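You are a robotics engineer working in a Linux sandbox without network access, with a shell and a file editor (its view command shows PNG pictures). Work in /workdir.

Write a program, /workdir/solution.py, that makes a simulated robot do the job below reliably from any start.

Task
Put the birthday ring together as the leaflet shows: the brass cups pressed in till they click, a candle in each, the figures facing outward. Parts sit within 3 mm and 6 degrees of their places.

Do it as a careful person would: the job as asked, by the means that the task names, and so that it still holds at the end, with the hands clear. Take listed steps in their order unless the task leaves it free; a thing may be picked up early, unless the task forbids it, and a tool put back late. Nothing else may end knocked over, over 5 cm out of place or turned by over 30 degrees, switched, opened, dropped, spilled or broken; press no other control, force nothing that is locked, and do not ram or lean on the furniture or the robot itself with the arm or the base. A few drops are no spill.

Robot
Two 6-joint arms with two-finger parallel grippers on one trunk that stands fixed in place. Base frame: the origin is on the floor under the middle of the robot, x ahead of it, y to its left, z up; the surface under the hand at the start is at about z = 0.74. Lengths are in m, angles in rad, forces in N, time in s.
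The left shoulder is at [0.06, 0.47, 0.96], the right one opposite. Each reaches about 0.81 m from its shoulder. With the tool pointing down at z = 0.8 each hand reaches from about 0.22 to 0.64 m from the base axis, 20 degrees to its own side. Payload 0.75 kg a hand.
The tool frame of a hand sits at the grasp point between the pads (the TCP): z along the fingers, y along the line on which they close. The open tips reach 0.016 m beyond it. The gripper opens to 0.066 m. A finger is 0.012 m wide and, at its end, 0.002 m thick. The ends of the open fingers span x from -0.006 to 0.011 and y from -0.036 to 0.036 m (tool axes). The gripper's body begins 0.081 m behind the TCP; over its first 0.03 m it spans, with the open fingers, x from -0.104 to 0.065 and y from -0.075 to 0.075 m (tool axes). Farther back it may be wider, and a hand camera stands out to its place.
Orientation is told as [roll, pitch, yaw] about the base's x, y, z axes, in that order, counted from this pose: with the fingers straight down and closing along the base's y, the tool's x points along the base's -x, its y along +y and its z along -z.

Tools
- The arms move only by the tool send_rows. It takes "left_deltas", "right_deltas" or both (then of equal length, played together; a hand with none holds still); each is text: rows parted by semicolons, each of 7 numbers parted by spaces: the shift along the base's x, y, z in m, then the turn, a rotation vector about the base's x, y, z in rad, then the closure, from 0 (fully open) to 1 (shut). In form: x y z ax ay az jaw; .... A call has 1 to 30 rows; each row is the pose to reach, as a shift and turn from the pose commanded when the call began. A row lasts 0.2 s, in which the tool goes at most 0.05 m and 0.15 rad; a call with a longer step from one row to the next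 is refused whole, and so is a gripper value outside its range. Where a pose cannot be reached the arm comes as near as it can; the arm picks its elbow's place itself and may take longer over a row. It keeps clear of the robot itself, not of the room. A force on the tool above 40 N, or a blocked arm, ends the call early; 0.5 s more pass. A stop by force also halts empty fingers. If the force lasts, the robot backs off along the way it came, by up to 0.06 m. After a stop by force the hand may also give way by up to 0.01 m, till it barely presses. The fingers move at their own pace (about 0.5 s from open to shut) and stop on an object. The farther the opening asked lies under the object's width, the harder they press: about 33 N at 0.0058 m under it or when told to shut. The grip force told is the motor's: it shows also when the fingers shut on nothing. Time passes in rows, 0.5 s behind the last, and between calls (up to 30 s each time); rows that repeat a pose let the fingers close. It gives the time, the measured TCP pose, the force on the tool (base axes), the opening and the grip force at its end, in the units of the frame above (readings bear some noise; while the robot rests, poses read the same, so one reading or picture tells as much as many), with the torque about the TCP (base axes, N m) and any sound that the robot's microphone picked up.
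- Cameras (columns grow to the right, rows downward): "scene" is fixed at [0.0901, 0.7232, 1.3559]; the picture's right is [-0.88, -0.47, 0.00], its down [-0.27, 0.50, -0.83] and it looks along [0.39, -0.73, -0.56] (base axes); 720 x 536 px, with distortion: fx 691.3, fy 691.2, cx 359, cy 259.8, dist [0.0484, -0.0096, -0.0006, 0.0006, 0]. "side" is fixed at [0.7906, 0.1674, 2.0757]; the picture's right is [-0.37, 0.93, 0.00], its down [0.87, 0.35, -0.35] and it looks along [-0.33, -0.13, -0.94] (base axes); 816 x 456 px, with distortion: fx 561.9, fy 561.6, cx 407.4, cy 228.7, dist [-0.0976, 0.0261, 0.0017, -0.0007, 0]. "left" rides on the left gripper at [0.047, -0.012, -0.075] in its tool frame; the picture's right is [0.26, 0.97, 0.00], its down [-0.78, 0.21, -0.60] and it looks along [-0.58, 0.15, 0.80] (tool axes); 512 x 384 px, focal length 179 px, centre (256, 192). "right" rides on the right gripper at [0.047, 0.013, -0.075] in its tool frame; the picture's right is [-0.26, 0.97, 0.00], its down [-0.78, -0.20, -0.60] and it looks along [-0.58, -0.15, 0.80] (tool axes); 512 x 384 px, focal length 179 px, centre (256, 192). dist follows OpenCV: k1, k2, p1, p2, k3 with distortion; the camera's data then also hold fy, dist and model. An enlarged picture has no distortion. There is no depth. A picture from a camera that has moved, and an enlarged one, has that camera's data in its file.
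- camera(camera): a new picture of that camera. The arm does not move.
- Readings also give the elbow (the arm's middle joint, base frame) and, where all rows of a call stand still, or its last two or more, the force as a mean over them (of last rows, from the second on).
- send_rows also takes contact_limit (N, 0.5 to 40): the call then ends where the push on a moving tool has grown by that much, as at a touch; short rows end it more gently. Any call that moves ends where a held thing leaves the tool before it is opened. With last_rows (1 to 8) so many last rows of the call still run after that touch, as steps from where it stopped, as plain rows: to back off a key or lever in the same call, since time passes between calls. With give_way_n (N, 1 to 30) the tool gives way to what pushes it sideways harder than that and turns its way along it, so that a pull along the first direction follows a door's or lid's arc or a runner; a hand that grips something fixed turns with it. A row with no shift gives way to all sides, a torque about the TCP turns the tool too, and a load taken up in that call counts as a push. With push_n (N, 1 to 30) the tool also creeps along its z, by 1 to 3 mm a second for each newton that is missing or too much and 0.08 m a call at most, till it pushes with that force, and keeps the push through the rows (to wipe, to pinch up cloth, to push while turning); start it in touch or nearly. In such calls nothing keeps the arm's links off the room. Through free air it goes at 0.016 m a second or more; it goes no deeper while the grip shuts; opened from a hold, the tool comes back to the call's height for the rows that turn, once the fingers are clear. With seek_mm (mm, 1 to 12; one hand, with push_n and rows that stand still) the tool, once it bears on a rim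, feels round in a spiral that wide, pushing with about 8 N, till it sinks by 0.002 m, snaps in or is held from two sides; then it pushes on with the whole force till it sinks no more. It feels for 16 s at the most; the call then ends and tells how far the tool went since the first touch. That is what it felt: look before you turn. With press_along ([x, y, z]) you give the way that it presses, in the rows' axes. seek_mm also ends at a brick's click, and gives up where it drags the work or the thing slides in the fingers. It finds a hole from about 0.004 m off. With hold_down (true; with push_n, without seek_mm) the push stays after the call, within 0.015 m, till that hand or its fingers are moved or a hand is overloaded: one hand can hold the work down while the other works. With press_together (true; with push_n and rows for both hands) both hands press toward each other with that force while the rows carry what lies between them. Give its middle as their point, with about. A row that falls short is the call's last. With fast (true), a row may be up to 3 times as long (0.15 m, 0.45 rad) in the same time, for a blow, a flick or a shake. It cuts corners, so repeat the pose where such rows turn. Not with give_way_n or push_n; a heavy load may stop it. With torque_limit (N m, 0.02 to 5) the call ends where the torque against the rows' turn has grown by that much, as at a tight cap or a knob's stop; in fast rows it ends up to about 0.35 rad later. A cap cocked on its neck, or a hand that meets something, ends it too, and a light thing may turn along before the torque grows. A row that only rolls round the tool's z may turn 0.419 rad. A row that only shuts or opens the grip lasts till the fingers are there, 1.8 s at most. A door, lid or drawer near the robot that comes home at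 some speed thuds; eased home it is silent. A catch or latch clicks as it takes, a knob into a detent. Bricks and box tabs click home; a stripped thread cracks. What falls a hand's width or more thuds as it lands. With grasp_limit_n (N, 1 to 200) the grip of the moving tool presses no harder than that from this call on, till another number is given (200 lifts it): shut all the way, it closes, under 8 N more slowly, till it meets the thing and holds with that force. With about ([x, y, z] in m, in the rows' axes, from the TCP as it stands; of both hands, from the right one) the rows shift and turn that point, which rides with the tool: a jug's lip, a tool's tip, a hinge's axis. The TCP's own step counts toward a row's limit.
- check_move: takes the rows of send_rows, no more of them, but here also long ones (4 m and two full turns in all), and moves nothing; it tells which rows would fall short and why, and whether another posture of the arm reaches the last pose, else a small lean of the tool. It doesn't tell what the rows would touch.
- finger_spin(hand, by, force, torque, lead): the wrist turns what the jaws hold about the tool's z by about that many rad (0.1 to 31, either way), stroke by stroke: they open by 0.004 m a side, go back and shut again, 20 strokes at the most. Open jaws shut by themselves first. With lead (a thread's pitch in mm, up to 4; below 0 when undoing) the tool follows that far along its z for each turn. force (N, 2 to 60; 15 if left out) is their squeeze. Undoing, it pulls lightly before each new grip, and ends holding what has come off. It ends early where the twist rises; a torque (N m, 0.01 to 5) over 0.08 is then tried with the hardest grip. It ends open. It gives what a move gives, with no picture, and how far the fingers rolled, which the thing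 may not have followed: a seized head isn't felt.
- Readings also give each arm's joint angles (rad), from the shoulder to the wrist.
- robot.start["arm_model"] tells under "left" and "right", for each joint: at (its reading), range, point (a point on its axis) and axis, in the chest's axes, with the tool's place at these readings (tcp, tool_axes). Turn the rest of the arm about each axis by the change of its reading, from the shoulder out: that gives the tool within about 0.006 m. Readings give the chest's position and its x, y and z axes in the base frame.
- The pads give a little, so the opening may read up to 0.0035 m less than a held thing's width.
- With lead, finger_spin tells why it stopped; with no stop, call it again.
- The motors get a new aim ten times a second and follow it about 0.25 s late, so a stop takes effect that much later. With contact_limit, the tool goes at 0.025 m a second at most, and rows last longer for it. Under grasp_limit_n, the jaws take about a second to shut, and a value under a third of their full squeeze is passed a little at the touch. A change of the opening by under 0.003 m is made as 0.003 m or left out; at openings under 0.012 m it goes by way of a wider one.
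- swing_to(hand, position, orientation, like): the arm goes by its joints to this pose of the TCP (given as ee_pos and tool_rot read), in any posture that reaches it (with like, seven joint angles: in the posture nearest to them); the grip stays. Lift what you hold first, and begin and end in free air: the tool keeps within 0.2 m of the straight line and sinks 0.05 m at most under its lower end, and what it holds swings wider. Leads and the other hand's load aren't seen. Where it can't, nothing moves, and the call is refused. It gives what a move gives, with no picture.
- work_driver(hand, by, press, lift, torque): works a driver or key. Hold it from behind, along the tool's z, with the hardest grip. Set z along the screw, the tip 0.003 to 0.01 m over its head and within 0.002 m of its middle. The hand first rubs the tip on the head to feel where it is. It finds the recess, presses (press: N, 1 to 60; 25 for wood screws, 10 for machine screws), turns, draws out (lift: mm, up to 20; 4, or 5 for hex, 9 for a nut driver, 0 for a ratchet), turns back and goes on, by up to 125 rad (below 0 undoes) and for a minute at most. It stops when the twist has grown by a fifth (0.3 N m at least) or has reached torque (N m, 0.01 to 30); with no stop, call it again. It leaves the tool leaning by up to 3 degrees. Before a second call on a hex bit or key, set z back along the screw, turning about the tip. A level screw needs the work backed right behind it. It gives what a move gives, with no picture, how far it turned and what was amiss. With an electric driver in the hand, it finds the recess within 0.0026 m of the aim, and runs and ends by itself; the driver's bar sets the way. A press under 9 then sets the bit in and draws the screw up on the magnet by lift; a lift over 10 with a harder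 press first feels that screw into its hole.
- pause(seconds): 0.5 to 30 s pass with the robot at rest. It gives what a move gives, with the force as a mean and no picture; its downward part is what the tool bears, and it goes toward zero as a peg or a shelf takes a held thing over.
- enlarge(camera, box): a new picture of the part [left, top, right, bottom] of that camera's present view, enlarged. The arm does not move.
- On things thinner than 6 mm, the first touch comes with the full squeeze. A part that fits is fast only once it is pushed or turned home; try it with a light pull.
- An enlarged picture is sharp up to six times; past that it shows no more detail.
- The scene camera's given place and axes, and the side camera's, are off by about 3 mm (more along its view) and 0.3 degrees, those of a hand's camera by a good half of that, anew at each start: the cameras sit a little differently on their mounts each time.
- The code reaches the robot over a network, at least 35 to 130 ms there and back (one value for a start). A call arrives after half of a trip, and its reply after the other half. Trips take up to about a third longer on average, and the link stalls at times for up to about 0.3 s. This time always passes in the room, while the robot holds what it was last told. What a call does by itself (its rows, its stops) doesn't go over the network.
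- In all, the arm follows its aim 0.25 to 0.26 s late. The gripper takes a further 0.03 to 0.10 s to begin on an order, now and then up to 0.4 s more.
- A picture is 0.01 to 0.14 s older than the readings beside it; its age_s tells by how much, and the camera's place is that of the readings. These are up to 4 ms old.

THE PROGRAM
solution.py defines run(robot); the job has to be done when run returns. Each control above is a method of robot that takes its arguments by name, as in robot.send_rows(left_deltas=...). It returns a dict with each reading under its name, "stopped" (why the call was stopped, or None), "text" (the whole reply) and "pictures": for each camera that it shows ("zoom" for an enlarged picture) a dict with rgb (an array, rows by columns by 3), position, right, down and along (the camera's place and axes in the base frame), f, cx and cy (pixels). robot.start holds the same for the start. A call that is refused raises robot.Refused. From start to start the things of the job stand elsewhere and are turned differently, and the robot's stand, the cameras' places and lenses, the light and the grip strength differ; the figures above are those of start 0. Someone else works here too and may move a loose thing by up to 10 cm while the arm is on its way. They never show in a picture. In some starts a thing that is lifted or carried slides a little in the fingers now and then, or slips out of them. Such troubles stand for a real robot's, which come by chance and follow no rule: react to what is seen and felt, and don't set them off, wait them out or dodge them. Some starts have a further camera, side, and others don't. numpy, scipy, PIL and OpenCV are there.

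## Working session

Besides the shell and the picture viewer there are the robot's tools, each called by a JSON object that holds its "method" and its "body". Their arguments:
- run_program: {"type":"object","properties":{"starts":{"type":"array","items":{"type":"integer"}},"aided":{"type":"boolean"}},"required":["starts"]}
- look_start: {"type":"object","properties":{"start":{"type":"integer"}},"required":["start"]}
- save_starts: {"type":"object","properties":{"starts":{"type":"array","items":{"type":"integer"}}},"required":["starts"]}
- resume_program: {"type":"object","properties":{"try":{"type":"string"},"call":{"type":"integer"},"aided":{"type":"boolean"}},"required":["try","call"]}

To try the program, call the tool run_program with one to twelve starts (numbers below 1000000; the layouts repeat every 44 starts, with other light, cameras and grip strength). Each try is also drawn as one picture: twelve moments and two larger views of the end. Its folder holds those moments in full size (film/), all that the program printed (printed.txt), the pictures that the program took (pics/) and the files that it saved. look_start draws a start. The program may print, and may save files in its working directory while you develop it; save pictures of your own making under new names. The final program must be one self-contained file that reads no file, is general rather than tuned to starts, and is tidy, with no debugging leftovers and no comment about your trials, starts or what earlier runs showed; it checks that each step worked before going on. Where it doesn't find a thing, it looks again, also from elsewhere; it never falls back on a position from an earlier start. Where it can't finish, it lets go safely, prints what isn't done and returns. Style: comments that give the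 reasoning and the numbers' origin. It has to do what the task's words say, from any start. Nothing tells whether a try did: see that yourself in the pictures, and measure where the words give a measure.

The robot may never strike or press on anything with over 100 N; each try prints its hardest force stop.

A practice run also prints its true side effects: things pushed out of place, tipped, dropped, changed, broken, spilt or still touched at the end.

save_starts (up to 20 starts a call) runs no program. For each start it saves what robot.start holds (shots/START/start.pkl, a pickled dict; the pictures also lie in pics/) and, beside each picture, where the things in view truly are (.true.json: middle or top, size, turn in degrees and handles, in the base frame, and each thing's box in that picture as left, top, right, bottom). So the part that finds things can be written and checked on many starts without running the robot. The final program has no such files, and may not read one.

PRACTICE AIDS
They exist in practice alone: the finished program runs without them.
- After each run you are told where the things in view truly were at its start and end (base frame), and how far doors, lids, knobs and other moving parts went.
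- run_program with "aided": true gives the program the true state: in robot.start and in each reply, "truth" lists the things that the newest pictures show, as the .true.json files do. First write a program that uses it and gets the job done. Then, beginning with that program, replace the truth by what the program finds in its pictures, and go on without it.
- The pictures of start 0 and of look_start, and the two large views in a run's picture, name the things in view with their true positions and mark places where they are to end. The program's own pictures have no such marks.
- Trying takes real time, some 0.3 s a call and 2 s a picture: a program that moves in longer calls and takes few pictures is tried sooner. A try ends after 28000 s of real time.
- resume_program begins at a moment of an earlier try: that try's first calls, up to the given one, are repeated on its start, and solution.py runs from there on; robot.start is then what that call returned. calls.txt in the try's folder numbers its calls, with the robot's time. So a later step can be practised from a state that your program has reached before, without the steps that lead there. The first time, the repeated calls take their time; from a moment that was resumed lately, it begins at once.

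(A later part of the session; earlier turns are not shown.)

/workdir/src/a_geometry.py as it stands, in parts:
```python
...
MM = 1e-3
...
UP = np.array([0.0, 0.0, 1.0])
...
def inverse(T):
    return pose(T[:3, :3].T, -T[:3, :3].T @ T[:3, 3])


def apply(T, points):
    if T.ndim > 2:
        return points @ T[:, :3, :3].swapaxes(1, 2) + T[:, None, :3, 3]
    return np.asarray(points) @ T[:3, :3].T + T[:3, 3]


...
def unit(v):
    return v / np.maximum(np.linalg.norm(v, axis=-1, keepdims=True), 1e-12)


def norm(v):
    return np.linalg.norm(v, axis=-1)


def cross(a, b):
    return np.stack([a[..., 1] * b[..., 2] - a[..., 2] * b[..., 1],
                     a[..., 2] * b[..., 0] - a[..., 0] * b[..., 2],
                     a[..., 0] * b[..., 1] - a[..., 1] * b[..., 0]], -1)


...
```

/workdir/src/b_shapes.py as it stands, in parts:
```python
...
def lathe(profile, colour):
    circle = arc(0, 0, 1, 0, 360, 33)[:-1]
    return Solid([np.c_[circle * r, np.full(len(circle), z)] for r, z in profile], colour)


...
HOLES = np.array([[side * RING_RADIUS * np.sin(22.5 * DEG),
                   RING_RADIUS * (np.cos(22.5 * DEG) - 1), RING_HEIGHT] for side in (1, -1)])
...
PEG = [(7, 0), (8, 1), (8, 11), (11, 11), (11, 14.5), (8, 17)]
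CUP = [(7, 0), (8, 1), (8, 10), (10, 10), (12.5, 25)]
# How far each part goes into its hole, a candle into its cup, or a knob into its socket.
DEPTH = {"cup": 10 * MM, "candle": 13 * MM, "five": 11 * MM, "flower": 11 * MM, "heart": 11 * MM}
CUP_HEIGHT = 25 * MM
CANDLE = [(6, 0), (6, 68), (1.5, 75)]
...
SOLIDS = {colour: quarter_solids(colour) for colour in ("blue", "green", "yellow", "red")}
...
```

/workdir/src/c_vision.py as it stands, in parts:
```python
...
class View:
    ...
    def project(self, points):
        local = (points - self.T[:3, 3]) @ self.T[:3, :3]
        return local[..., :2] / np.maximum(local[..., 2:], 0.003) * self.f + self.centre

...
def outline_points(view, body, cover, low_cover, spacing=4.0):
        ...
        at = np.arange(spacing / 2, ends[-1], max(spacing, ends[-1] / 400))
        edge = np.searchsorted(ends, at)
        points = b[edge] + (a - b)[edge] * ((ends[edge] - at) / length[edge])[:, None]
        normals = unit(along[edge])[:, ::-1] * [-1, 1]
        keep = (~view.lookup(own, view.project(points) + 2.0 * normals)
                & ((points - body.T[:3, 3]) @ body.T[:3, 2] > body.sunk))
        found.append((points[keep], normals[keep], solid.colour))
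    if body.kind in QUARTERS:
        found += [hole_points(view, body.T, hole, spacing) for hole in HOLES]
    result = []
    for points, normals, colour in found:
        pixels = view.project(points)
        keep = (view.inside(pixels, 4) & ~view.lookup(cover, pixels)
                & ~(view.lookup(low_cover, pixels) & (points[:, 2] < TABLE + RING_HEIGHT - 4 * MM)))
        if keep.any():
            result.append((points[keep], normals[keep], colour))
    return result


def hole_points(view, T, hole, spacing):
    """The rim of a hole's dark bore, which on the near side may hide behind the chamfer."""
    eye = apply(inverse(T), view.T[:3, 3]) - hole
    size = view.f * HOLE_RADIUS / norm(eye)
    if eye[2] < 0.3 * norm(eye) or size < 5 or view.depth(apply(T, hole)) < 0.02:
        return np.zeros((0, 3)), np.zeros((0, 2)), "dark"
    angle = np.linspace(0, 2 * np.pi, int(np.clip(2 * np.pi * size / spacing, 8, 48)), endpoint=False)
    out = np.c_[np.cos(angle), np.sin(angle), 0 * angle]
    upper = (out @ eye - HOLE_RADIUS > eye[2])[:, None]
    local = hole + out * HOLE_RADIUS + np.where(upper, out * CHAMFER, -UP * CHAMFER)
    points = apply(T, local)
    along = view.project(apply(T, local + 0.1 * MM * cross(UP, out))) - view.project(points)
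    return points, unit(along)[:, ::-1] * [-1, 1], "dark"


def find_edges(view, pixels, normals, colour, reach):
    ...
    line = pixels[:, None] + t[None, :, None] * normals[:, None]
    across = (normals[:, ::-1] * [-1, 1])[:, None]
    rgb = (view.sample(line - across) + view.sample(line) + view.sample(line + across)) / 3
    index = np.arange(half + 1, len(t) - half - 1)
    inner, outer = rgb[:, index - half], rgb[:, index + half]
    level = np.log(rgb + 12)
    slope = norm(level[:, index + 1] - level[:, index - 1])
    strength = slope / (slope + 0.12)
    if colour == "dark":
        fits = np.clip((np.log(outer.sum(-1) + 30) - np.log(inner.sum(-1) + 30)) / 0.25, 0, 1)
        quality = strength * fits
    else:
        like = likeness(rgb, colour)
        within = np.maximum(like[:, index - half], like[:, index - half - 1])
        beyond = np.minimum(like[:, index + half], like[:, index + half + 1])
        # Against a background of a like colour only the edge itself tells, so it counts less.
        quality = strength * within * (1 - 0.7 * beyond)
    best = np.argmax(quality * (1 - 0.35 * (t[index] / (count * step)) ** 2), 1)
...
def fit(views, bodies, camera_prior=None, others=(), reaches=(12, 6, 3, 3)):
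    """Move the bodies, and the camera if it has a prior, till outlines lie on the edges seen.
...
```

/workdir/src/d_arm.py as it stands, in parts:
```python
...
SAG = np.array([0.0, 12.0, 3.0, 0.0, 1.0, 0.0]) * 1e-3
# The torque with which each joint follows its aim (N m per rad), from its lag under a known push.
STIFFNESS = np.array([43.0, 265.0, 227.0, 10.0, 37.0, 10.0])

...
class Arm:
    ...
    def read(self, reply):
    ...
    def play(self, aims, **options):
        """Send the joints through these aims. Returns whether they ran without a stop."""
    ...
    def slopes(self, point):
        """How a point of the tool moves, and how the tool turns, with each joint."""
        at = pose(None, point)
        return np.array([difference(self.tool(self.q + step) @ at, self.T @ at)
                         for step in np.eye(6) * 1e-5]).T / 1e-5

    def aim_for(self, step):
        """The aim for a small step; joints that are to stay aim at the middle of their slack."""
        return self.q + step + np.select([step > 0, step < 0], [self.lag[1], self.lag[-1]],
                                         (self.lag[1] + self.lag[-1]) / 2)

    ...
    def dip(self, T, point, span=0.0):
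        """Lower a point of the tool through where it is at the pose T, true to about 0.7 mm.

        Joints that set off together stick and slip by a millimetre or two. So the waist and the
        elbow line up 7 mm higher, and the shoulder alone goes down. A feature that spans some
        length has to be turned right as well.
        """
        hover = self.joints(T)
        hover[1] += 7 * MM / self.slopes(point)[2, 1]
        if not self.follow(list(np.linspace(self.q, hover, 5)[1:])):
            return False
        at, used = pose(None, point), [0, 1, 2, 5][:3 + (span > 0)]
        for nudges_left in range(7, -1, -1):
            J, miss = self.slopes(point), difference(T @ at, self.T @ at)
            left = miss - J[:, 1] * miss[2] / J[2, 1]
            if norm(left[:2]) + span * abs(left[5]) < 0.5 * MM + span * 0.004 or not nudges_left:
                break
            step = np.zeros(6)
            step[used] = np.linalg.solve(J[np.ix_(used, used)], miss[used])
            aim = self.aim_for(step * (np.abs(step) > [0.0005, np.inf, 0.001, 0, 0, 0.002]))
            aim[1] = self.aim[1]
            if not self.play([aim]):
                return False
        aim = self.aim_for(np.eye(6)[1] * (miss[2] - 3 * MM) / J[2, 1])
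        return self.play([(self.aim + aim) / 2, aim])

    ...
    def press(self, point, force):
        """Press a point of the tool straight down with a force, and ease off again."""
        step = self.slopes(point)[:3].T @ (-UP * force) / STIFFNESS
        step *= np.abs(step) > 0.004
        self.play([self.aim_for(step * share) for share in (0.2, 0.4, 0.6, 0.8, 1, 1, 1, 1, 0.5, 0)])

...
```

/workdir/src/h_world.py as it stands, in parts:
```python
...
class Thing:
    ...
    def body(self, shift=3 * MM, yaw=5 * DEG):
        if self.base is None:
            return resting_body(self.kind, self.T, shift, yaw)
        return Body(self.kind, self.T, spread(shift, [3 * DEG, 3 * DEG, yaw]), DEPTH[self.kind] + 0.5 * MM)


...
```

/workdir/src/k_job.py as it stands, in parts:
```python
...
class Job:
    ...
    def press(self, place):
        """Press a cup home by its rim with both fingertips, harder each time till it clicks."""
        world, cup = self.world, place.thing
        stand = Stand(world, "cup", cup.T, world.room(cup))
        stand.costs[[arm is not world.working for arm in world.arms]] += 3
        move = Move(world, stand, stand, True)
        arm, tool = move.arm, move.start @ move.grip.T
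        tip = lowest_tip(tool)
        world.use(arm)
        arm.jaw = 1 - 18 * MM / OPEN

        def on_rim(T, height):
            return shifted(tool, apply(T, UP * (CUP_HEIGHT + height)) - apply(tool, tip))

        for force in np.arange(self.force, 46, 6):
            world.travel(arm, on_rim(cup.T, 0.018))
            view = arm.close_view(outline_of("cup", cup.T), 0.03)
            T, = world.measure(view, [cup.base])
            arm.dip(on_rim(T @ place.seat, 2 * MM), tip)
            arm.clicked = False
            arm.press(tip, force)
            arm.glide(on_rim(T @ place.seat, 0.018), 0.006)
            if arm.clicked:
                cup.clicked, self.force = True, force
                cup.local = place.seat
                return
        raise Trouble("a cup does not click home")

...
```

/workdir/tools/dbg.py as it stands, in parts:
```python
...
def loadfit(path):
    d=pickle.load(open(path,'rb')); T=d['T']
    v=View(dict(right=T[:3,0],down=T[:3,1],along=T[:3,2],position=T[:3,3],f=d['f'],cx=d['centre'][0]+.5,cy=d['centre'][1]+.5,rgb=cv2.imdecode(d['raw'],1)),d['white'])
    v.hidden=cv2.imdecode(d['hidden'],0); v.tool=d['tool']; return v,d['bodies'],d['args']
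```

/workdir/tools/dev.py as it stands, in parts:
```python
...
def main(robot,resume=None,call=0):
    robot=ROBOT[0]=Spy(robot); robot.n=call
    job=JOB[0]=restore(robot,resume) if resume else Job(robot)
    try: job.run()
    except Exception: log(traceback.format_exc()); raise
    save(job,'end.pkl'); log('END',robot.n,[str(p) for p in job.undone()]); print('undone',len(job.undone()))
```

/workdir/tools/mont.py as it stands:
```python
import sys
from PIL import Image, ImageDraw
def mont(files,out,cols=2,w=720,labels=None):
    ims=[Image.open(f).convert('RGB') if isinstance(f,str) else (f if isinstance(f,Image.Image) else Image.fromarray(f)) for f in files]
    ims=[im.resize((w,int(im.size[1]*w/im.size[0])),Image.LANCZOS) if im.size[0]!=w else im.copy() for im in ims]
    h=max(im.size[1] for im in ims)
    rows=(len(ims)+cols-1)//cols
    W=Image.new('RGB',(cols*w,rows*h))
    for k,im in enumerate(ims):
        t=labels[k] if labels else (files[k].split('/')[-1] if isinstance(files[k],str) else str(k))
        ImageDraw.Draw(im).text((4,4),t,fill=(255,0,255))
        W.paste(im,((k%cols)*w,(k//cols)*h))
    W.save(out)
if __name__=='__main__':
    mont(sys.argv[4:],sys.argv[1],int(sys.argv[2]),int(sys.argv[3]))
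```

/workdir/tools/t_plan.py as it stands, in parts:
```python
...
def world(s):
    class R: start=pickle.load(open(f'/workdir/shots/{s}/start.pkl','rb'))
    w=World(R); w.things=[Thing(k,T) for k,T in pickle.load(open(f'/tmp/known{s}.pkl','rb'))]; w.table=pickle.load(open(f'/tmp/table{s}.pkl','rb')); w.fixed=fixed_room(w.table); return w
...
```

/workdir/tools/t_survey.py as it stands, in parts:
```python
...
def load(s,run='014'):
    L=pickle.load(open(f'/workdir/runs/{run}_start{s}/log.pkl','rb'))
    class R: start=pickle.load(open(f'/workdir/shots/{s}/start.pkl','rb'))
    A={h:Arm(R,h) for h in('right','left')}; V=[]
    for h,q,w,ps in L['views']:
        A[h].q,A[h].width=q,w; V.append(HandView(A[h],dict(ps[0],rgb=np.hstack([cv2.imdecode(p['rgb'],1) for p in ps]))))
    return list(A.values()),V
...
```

```bash
cd /workdir && cat > /tmp/t.py <<'EOF'
import sys; sys.path[:0]=['/workdir/src','/workdir/tools']
from i_plan import *
import pickle
np.set_printoptions(precision=2,suppress=True,linewidth=200)
class R: start=pickle.load(open('shots/0/start.pkl','rb'))
D=pickle.load(open('runs/018_start0/data.pkl','rb'))
for name in('left','right'):
    a=Arm(R,name); X=[];Y=[];G=[]
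    for n,q,aim,F,T in D:
        if n!=name: continue
        a.q=q; J=a.slopes(np.zeros(3)); X.append(aim-q); Y.append(J.T@np.r_[F,T]); G.append([1,-J[2,1],-J[2,2]])
    X,Y,G=map(np.array,(X,Y,G)); print(name,len(X))
    for j in range(6):
        A=np.c_[X,G]; c=np.linalg.lstsq(A,Y[:,j],rcond=None)[0]; print(j,c,'res',(A@c-Y[:,j]).std().round(2),'of',Y[:,j].std().round(2))
    if name=='left':
        for x,y in list(zip(X,Y))[20:40]: print(x[[1,2,4]]*1000,y[[1,2,4]])
EOF
python /tmp/t.py
```

```text
left 47
0 [-42.57  -9.22  10.44   2.08  23.22   5.56  -0.01   8.13 -16.12] res 0.43 of 0.51
1 [  -5.52  -93.45 -291.46   87.76 -225.27  -82.79   -1.63    3.72  -15.92] res 1.26 of 2.86
2 [-193.65   16.71 -447.53  146.09 -399.96  -64.37   -3.71   30.48  -55.06] res 2.25 of 3.88
3 [-47.3   -1.12 -10.32   4.71 -17.79  10.69   0.21  -1.23   1.3 ] res 0.14 of 0.18
4 [-104.58   56.03 -237.24   81.76 -235.87  -35.62   -1.55   18.    -30.35] res 1.29 of 2.46
5 [ 0.65 -0.28 -2.5  -1.42 -2.6  -2.73  0.08  0.01 -0.38] res 0.06 of 0.06
[-60.53  -2.21  -8.19] [5.57 3.6  0.69]
[-4.78 -0.85  0.3 ] [-2.56 -1.23  0.27]
[-2.16 -4.67  1.89] [-3.39 -2.99 -0.73]
[-3.07 -4.85  2.98] [-5.8  -5.37 -1.48]
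[-48.49 -15.9    2.15] [ 3.94  0.6  -1.11]
[-0.36  2.9  -7.2 ] [-3.38 -2.84 -0.53]
[-1.87 -2.56  0.41] [-3.39 -3.23 -0.82]
[-5.64 -2.5  -7.66] [-0.89  1.83  1.8 ]
[-3.47 -1.5  -5.26] [-1.67 -0.38  0.55]
[ 2.66 -0.03  0.73] [-3.62 -2.32 -0.22]
[-8.43  0.83 -3.9 ] [-0.16  2.37  1.51]
[-1.28 -1.46 -7.85] [-2.75  0.34  1.41]
[-4.4  -1.8  -4.71] [-2.03 -0.22  0.75]
[-43.28 -13.46   2.05] [ 3.51  0.9  -0.84]
[-33.24  -0.58  -2.05] [ 0.03 -5.08 -2.66]
[ 2.07  3.15 -1.12] [-2.35 -2.35 -0.43]
[-1.9   2.72  1.38] [-2.26 -1.37  0.09]
[-31.93 -16.77   6.4 ] [ 3.5   1.72 -0.36]
[-11.56  -4.84 -10.12] [2.28 6.62 4.56]
[-46.88   6.45  -7.88] [-0.94 -6.18 -4.3 ]
right 9
0 [ -153.77   280.4   -266.42 -2744.51   596.78 -1533.91   108.72   -81.62  -246.36] res 0.0 of 0.32
1 [ 5586.1  -4566.28  3954.29 42891.25 -9990.9  23748.74 -1724.68  1309.08  3844.47] res 0.0 of 2.79
2 [  7097.48  -5275.21   4496.86  50574.77 -11957.71  27857.74  -2022.74   1552.5    4476.33] res 0.0 of 3.97
3 [ 173.04 -187.3   199.3  1830.8  -416.59 1023.89  -77.     55.83  178.57] res 0.0 of 0.23
4 [ 3639.46 -2441.18  2089.17 23782.64 -5694.15 13052.79  -950.47   735.8   2092.94] res 0.0 of 2.82
5 [  62.35  -67.86   64.52  668.28 -152.13  369.85  -27.13   20.13   61.84] res 0.0 of 0.02
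```

View /tmp/a.png

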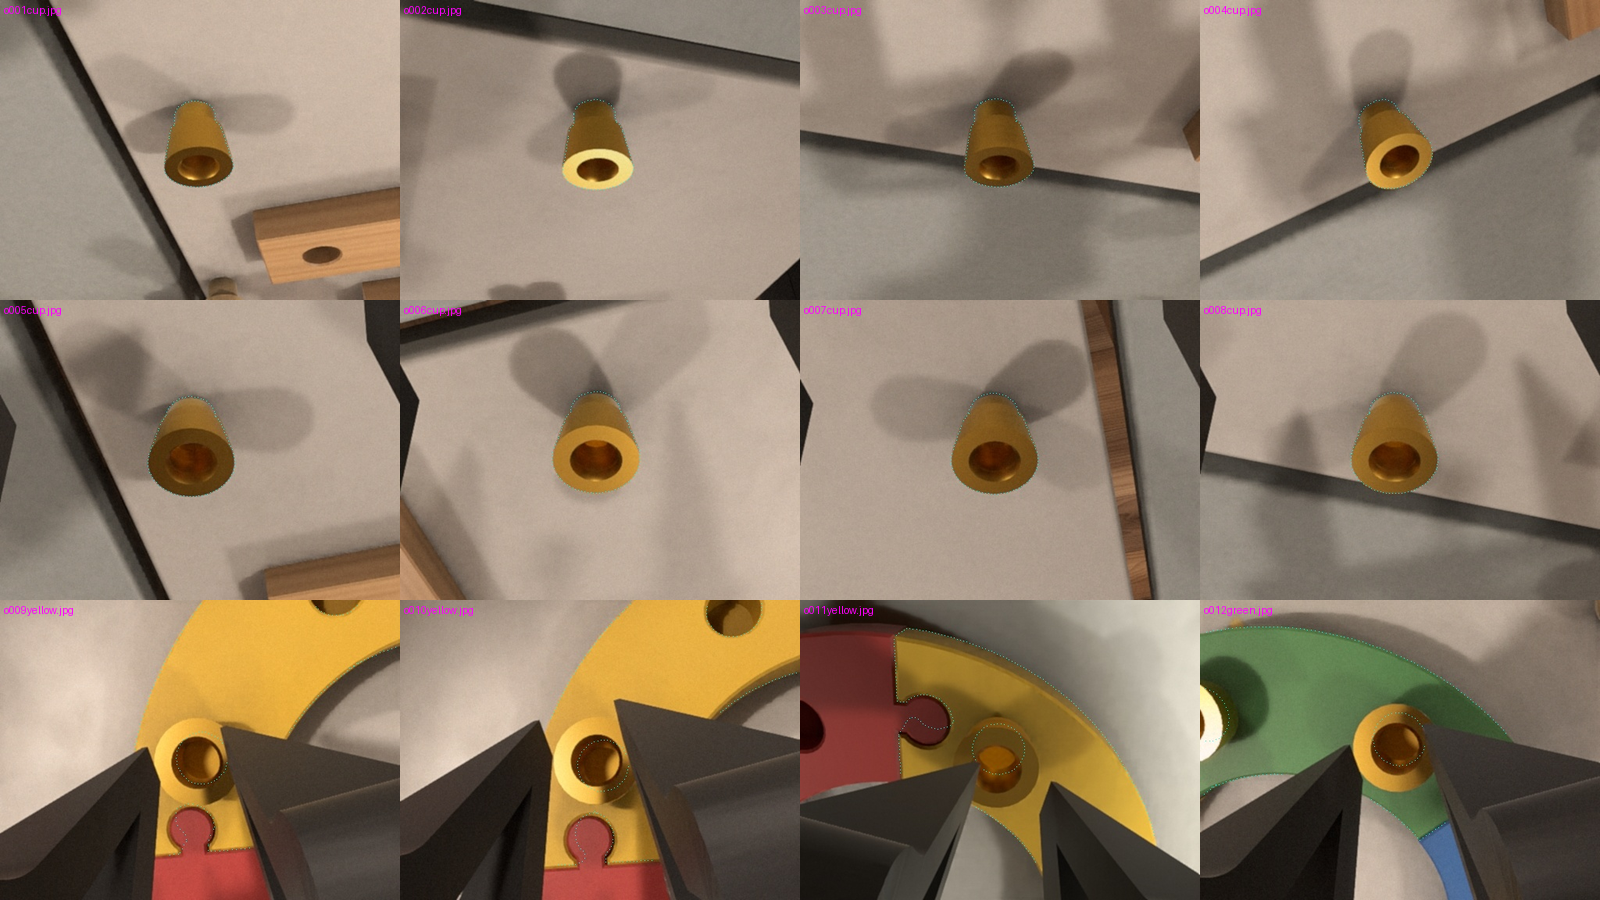

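```bash
cd /workdir && rm -f /tmp/a.png; python - <<'EOF'
import sys; sys.path[:0]=['tools']
from mont import mont
from PIL import Image
import glob
mont([Image.open(glob.glob(f'runs/023_start0/o{n:03d}*.jpg')[0]).crop((130,60,390,330)) for n in (64,65,73,74,49,50)],'/tmp/a.png',3,520)
EOF
```

```text
(no output)
```

View /tmp/a.png

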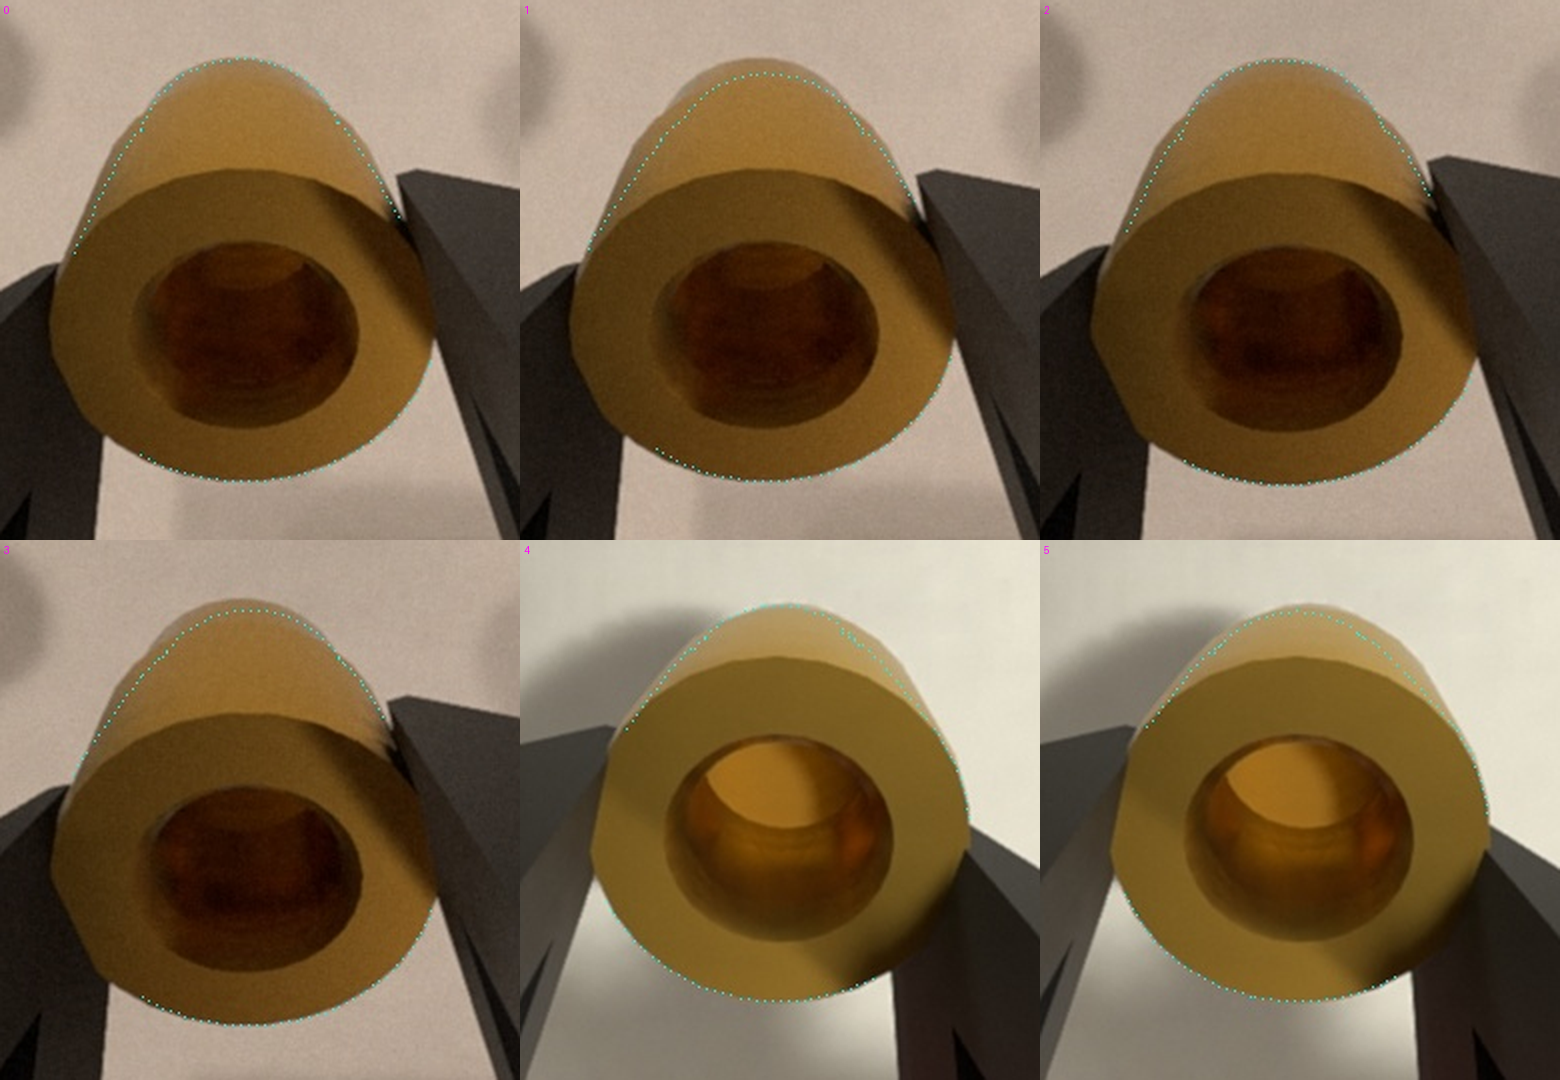

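```bash
cd /workdir && python - <<'EOF'
p='src/c_vision.py'; s=open(p).read()
s=s.replace('''        found += [hole_points(view, body.T, hole, spacing) for hole in HOLES]
''','''        found += [hole_points(view, body.T, hole, spacing) for hole in HOLES]
    if body.kind == "cup" and eye[2] > 0.5 * norm(eye) and view.f / norm(eye) > 2500:
        # From close above, a cup's wall mirrors what lies round it, and only its edges tell.
        points, normals, _ = found[0]
        wall = apply(inverse(body.T), points)[:, 2] < CUP_HEIGHT - 0.5 * MM
        found = [(points[wall], normals[wall], "any")]
        for radius in (CUP_RIM, CUP_MOUTH):
            out = round_about(view.f * radius / norm(eye), spacing)
            found.append((*circle_points(view, body.T, out * radius + UP * CUP_HEIGHT, out), "any"))
''')
s=s.replace('''    angle = np.linspace(0, 2 * np.pi, int(np.clip(2 * np.pi * size / spacing, 8, 48)), endpoint=False)
    out = np.c_[np.cos(angle), np.sin(angle), 0 * angle]
''','''    out = round_about(size, spacing)
''')
s=s.replace('''    points = apply(T, local)
    along = view.project(apply(T, local + 0.1 * MM * cross(UP, out))) - view.project(points)
    return points, unit(along)[:, ::-1] * [-1, 1], "dark"
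''','''    return *circle_points(view, T, local, out), "dark"


def round_about(size, spacing):
    """Level directions that are evenly spaced round a circle of this radius in pixels."""
    angle = np.linspace(0, 2 * np.pi, int(np.clip(2 * np.pi * size / spacing, 8, 48)), endpoint=False)
    return np.c_[np.cos(angle), np.sin(angle), 0 * angle]


def circle_points(view, T, local, out):
    points = apply(T, local)
    along = view.project(apply(T, local + 0.1 * MM * cross(UP, out))) - view.project(points)
    return points, unit(along)[:, ::-1] * [-1, 1]
''')
s=s.replace('''    if colour == "dark":
        fits''','''    if colour == "any":
        quality = strength ** 2
    elif colour == "dark":
        fits''')
open(p,'w').write(s)
p='src/b_shapes.py'; s=open(p).read()
s=s.replace('(10, 10), (12.5, 25)]','(10.5, 10), (12.5, 25)]').replace('CUP_HEIGHT = 25 * MM','CUP_HEIGHT, CUP_RIM, CUP_MOUTH = 25 * MM, 12.5 * MM, 7.4 * MM')
open(p,'w').write(s)
p='src/d_arm.py'; s=open(p).read()
s=s.replace('''# The torque with which each joint follows its aim (N m per rad), from its lag under a known push.
STIFFNESS = np.array([43.0, 265.0, 227.0, 10.0, 37.0, 10.0])''','''# The torque with which each joint follows its aim (N m per rad), from its lag under a push. The
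# elbow's friction bears half of what comes on it, so it counts as twice as stiff as it is.
STIFFNESS = np.array([43.0, 265.0, 450.0, 24.0, 45.0, 10.0])''')
s=s.replace('''        step *= np.abs(step) > 0.004
        self.play([self.aim_for(step * share) for share in (0.2, 0.4, 0.6, 0.8, 1, 1, 1, 1, 0.5, 0)])''','''        touch = self.aim_for(step * [0, 1, 0, 0, 0, 0]) - step * [0, 1, 0, 0, 0, 0]
        self.play([touch + step * share for share in (0.2, 0.4, 0.6, 0.8, 1, 1, 1, 1, 0.5, 0)])''')
s=s.replace('''            aim = self.aim_for(step * (np.abs(step) > [0.0005, np.inf, 0.001, 0, 0, 0.002]))
            aim[1] = self.aim[1]
''','''            step *= np.abs(step) > [0.0005, np.inf, 0.001, 0, 0, 0.002]
            # A joint that rests further behind its aim than expected has that much more friction.
            aim = self.aim_for(step)
            aim = np.where((self.aim + step - aim) * step > 0, self.aim + step, aim)
            aim[1] = self.aim[1]
''')
s=s.replace('< 0.5 * MM + span * 0.004','< 0.6 * MM + span * 0.004')
open(p,'w').write(s)
p='src/k_job.py'; s=open(p).read()
s=s.replace('''        stand.costs[[arm is not world.working for arm in world.arms]] += 3
''','''        stand.costs += [(grip.lean / 8) ** 2 for grip in GRIPS["cup"]]      # a leaning wrist gives way
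''')
open(p,'w').write(s)
EOF
cat > /tmp/t.py <<'EOF'
import sys; sys.path[:0]=['/workdir/src','/workdir/tools']
from dbg import *
import c_vision
for r,m in ((10,7.4),(10.5,7.4),(11,7.4),(10.5,7.25),(10.5,7.5),(10.5,7.7)):
    SOLIDS['cup']=[lathe([(7,0),(8,1),(8,10),(r,10),(12.5,25)],'brass')]; c_vision.CUP_MOUTH=m*MM; o=[]
    for n in range(1,9):
        v,B,a=loadfit(f'/workdir/runs/024_start0/v{n:03d}.pkl'); fit([v],B,*a); o.append(B[0].score)
    print(r,m,np.array(o))
EOF
python /tmp/t.py
cat > solution.py <<'EOF'
import sys; sys.path[:0]=['/workdir/tools']
import dev
def run(robot): dev.main(robot,'/workdir/runs/023_start0/j392.pkl',392)
EOF
```

```text
10 7.4 [0.95 0.97 0.93 0.92 0.9  0.96 0.91 0.88]
10.5 7.4 [0.95 0.97 0.94 0.92 0.92 0.95 0.88 0.91]
11 7.4 [0.94 0.96 0.96 0.91 0.9  0.93 0.85 0.89]
10.5 7.25 [0.95 0.98 0.95 0.92 0.98 0.94 0.9  0.93]
10.5 7.5 [0.95 0.98 0.96 0.92 0.91 0.95 0.88 0.9 ]
10.5 7.7 [0.96 0.97 0.95 0.93 0.94 0.92 0.89 0.92]
```

{"method": "resume_program", "body": {"try": "023_start0", "call": 392}}

```text
start 0: the program ran to its end; ended at 1212 s after 412 calls; force stops 4, the hardest at 40 N; side effects: none; picture: runs/025_start0/film.png
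truly, at the start (base frame, m): ring quarter middle [0.537, 0.026, 0.749], turned -174.0 degrees; ring quarter middle [0.508, 0.255, 0.749], turned -63.0 degrees; ring quarter middle [0.338, -0.029, 0.749], turned 105.0 degrees; ring quarter middle [0.32, 0.249, 0.749], turned 37.0 degrees; birthday candle middle [0.562, -0.109, 0.785], turned 180.0 degrees; birthday candle middle [0.562, -0.148, 0.785], turned 180.0 degrees; birthday candle middle [0.562, -0.187, 0.785], turned 180.0 degrees; birthday candle middle [0.562, -0.226, 0.785], turned 180.0 degrees; birthday candle middle [0.562, -0.265, 0.785], turned 180.0 degrees; heart figure middle [0.348, -0.146, 0.764], turned 26.0 degrees; flower figure middle [0.517, -0.357, 0.768], turned 3.0 degrees; five figure middle [0.476, -0.051, 0.771], turned -64.0 degrees; brass candle cup middle [0.44, 0.129, 0.752], turned 69.0 degrees; brass candle cup middle [0.364, 0.139, 0.752], turned -6.0 degrees; brass candle cup middle [0.271, -0.258, 0.752], turned 144.0 degrees; brass candle cup middle [0.371, -0.336, 0.752], turned -170.0 degrees
truly, at the end (base frame, m): ring quarter middle [0.351, -0.033, 0.749], turned 180.0 degrees; ring quarter middle [0.425, 0.04, 0.749], turned -90.0 degrees; ring quarter middle [0.351, 0.114, 0.749], turned 0.0 degrees; ring quarter middle [0.277, 0.041, 0.749], turned 90.0 degrees; birthday candle middle [0.32, -0.035, 0.798], turned 144.0 degrees; birthday candle middle [0.428, 0.009, 0.798], turned 139.0 degrees; birthday candle middle [0.428, 0.072, 0.798], turned -68.0 degrees; birthday candle middle [0.32, 0.117, 0.798], turned -25.0 degrees; birthday candle middle [0.275, 0.073, 0.798], turned -127.0 degrees; heart figure middle [0.348, -0.146, 0.764], turned 26.0 degrees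; flower figure middle [0.517, -0.357, 0.768], turned 3.0 degrees; five figure middle [0.382, 0.117, 0.778], turned 157.0 degrees; brass candle cup middle [0.319, -0.035, 0.761], turned 55.0 degrees; brass candle cup middle [0.427, 0.072, 0.761], turned 26.0 degrees; brass candle cup middle [0.319, 0.117, 0.761], turned -46.0 degrees; brass candle cup middle [0.275, 0.073, 0.761], turned -129.0 degrees
Trying again: the left arm was stopped on its way: stopped in row 16 (left hand): the forc
Trying again: the left arm was stopped on its way: stopped in row 16 (left hand): the forc
Trying again: the left arm was stopped on its way: stopped in row 7 (left hand): the force
Trying again: the left arm was stopped on its way: stopped in row 4 (left hand): the force
Trying again: the five sits 3.3 mm and 1 degrees off its place.
Trying again: the five sits 3.7 mm and 2 degrees off its place.
Trying again: the five sits 4.0 mm and 1 degrees off its place.
Trying again: the five sits 3.8 mm and 1 degrees off its place.
Trying again: the five sits 3.8 mm and 1 degrees off its place.
Trying again: the five sits 4.4 mm and 1 degrees off its place.
Trying again: the five sits 4.0 mm and 1 degrees off its place.
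Trying again: the five sits 4.3 mm and 1 degrees off its place.
undone 3
```

```bash
cd /workdir; wc -l src/*.py tools/*.py; ls runs | tail -5
```

```text
   114 src/a_geometry.py
   171 src/b_shapes.py
   315 src/c_vision.py
   277 src/d_arm.py
   235 src/e_finding.py
   128 src/f_table.py
   159 src/g_room.py
   248 src/h_world.py
   148 src/i_plan.py
   200 src/j_errand.py
   195 src/k_job.py
    38 tools/calib_data.py
    26 tools/calib_fit.py
    26 tools/dbg.py
    76 tools/dev.py
    73 tools/exp.py
    16 tools/exp_survey.py
    56 tools/finger.py
    82 tools/kin.py
    15 tools/mont.py
     7 tools/moves.py
    17 tools/t_col.py
    15 tools/t_find.py
    16 tools/t_grip.py
    21 tools/t_leaf.py
    15 tools/t_plan.py
    39 tools/t_survey.py
    22 tools/t_table.py
     7 tools/truth.py
  2757 total
021_start0
022_start0
023_start0
024_start0
025_start0
```

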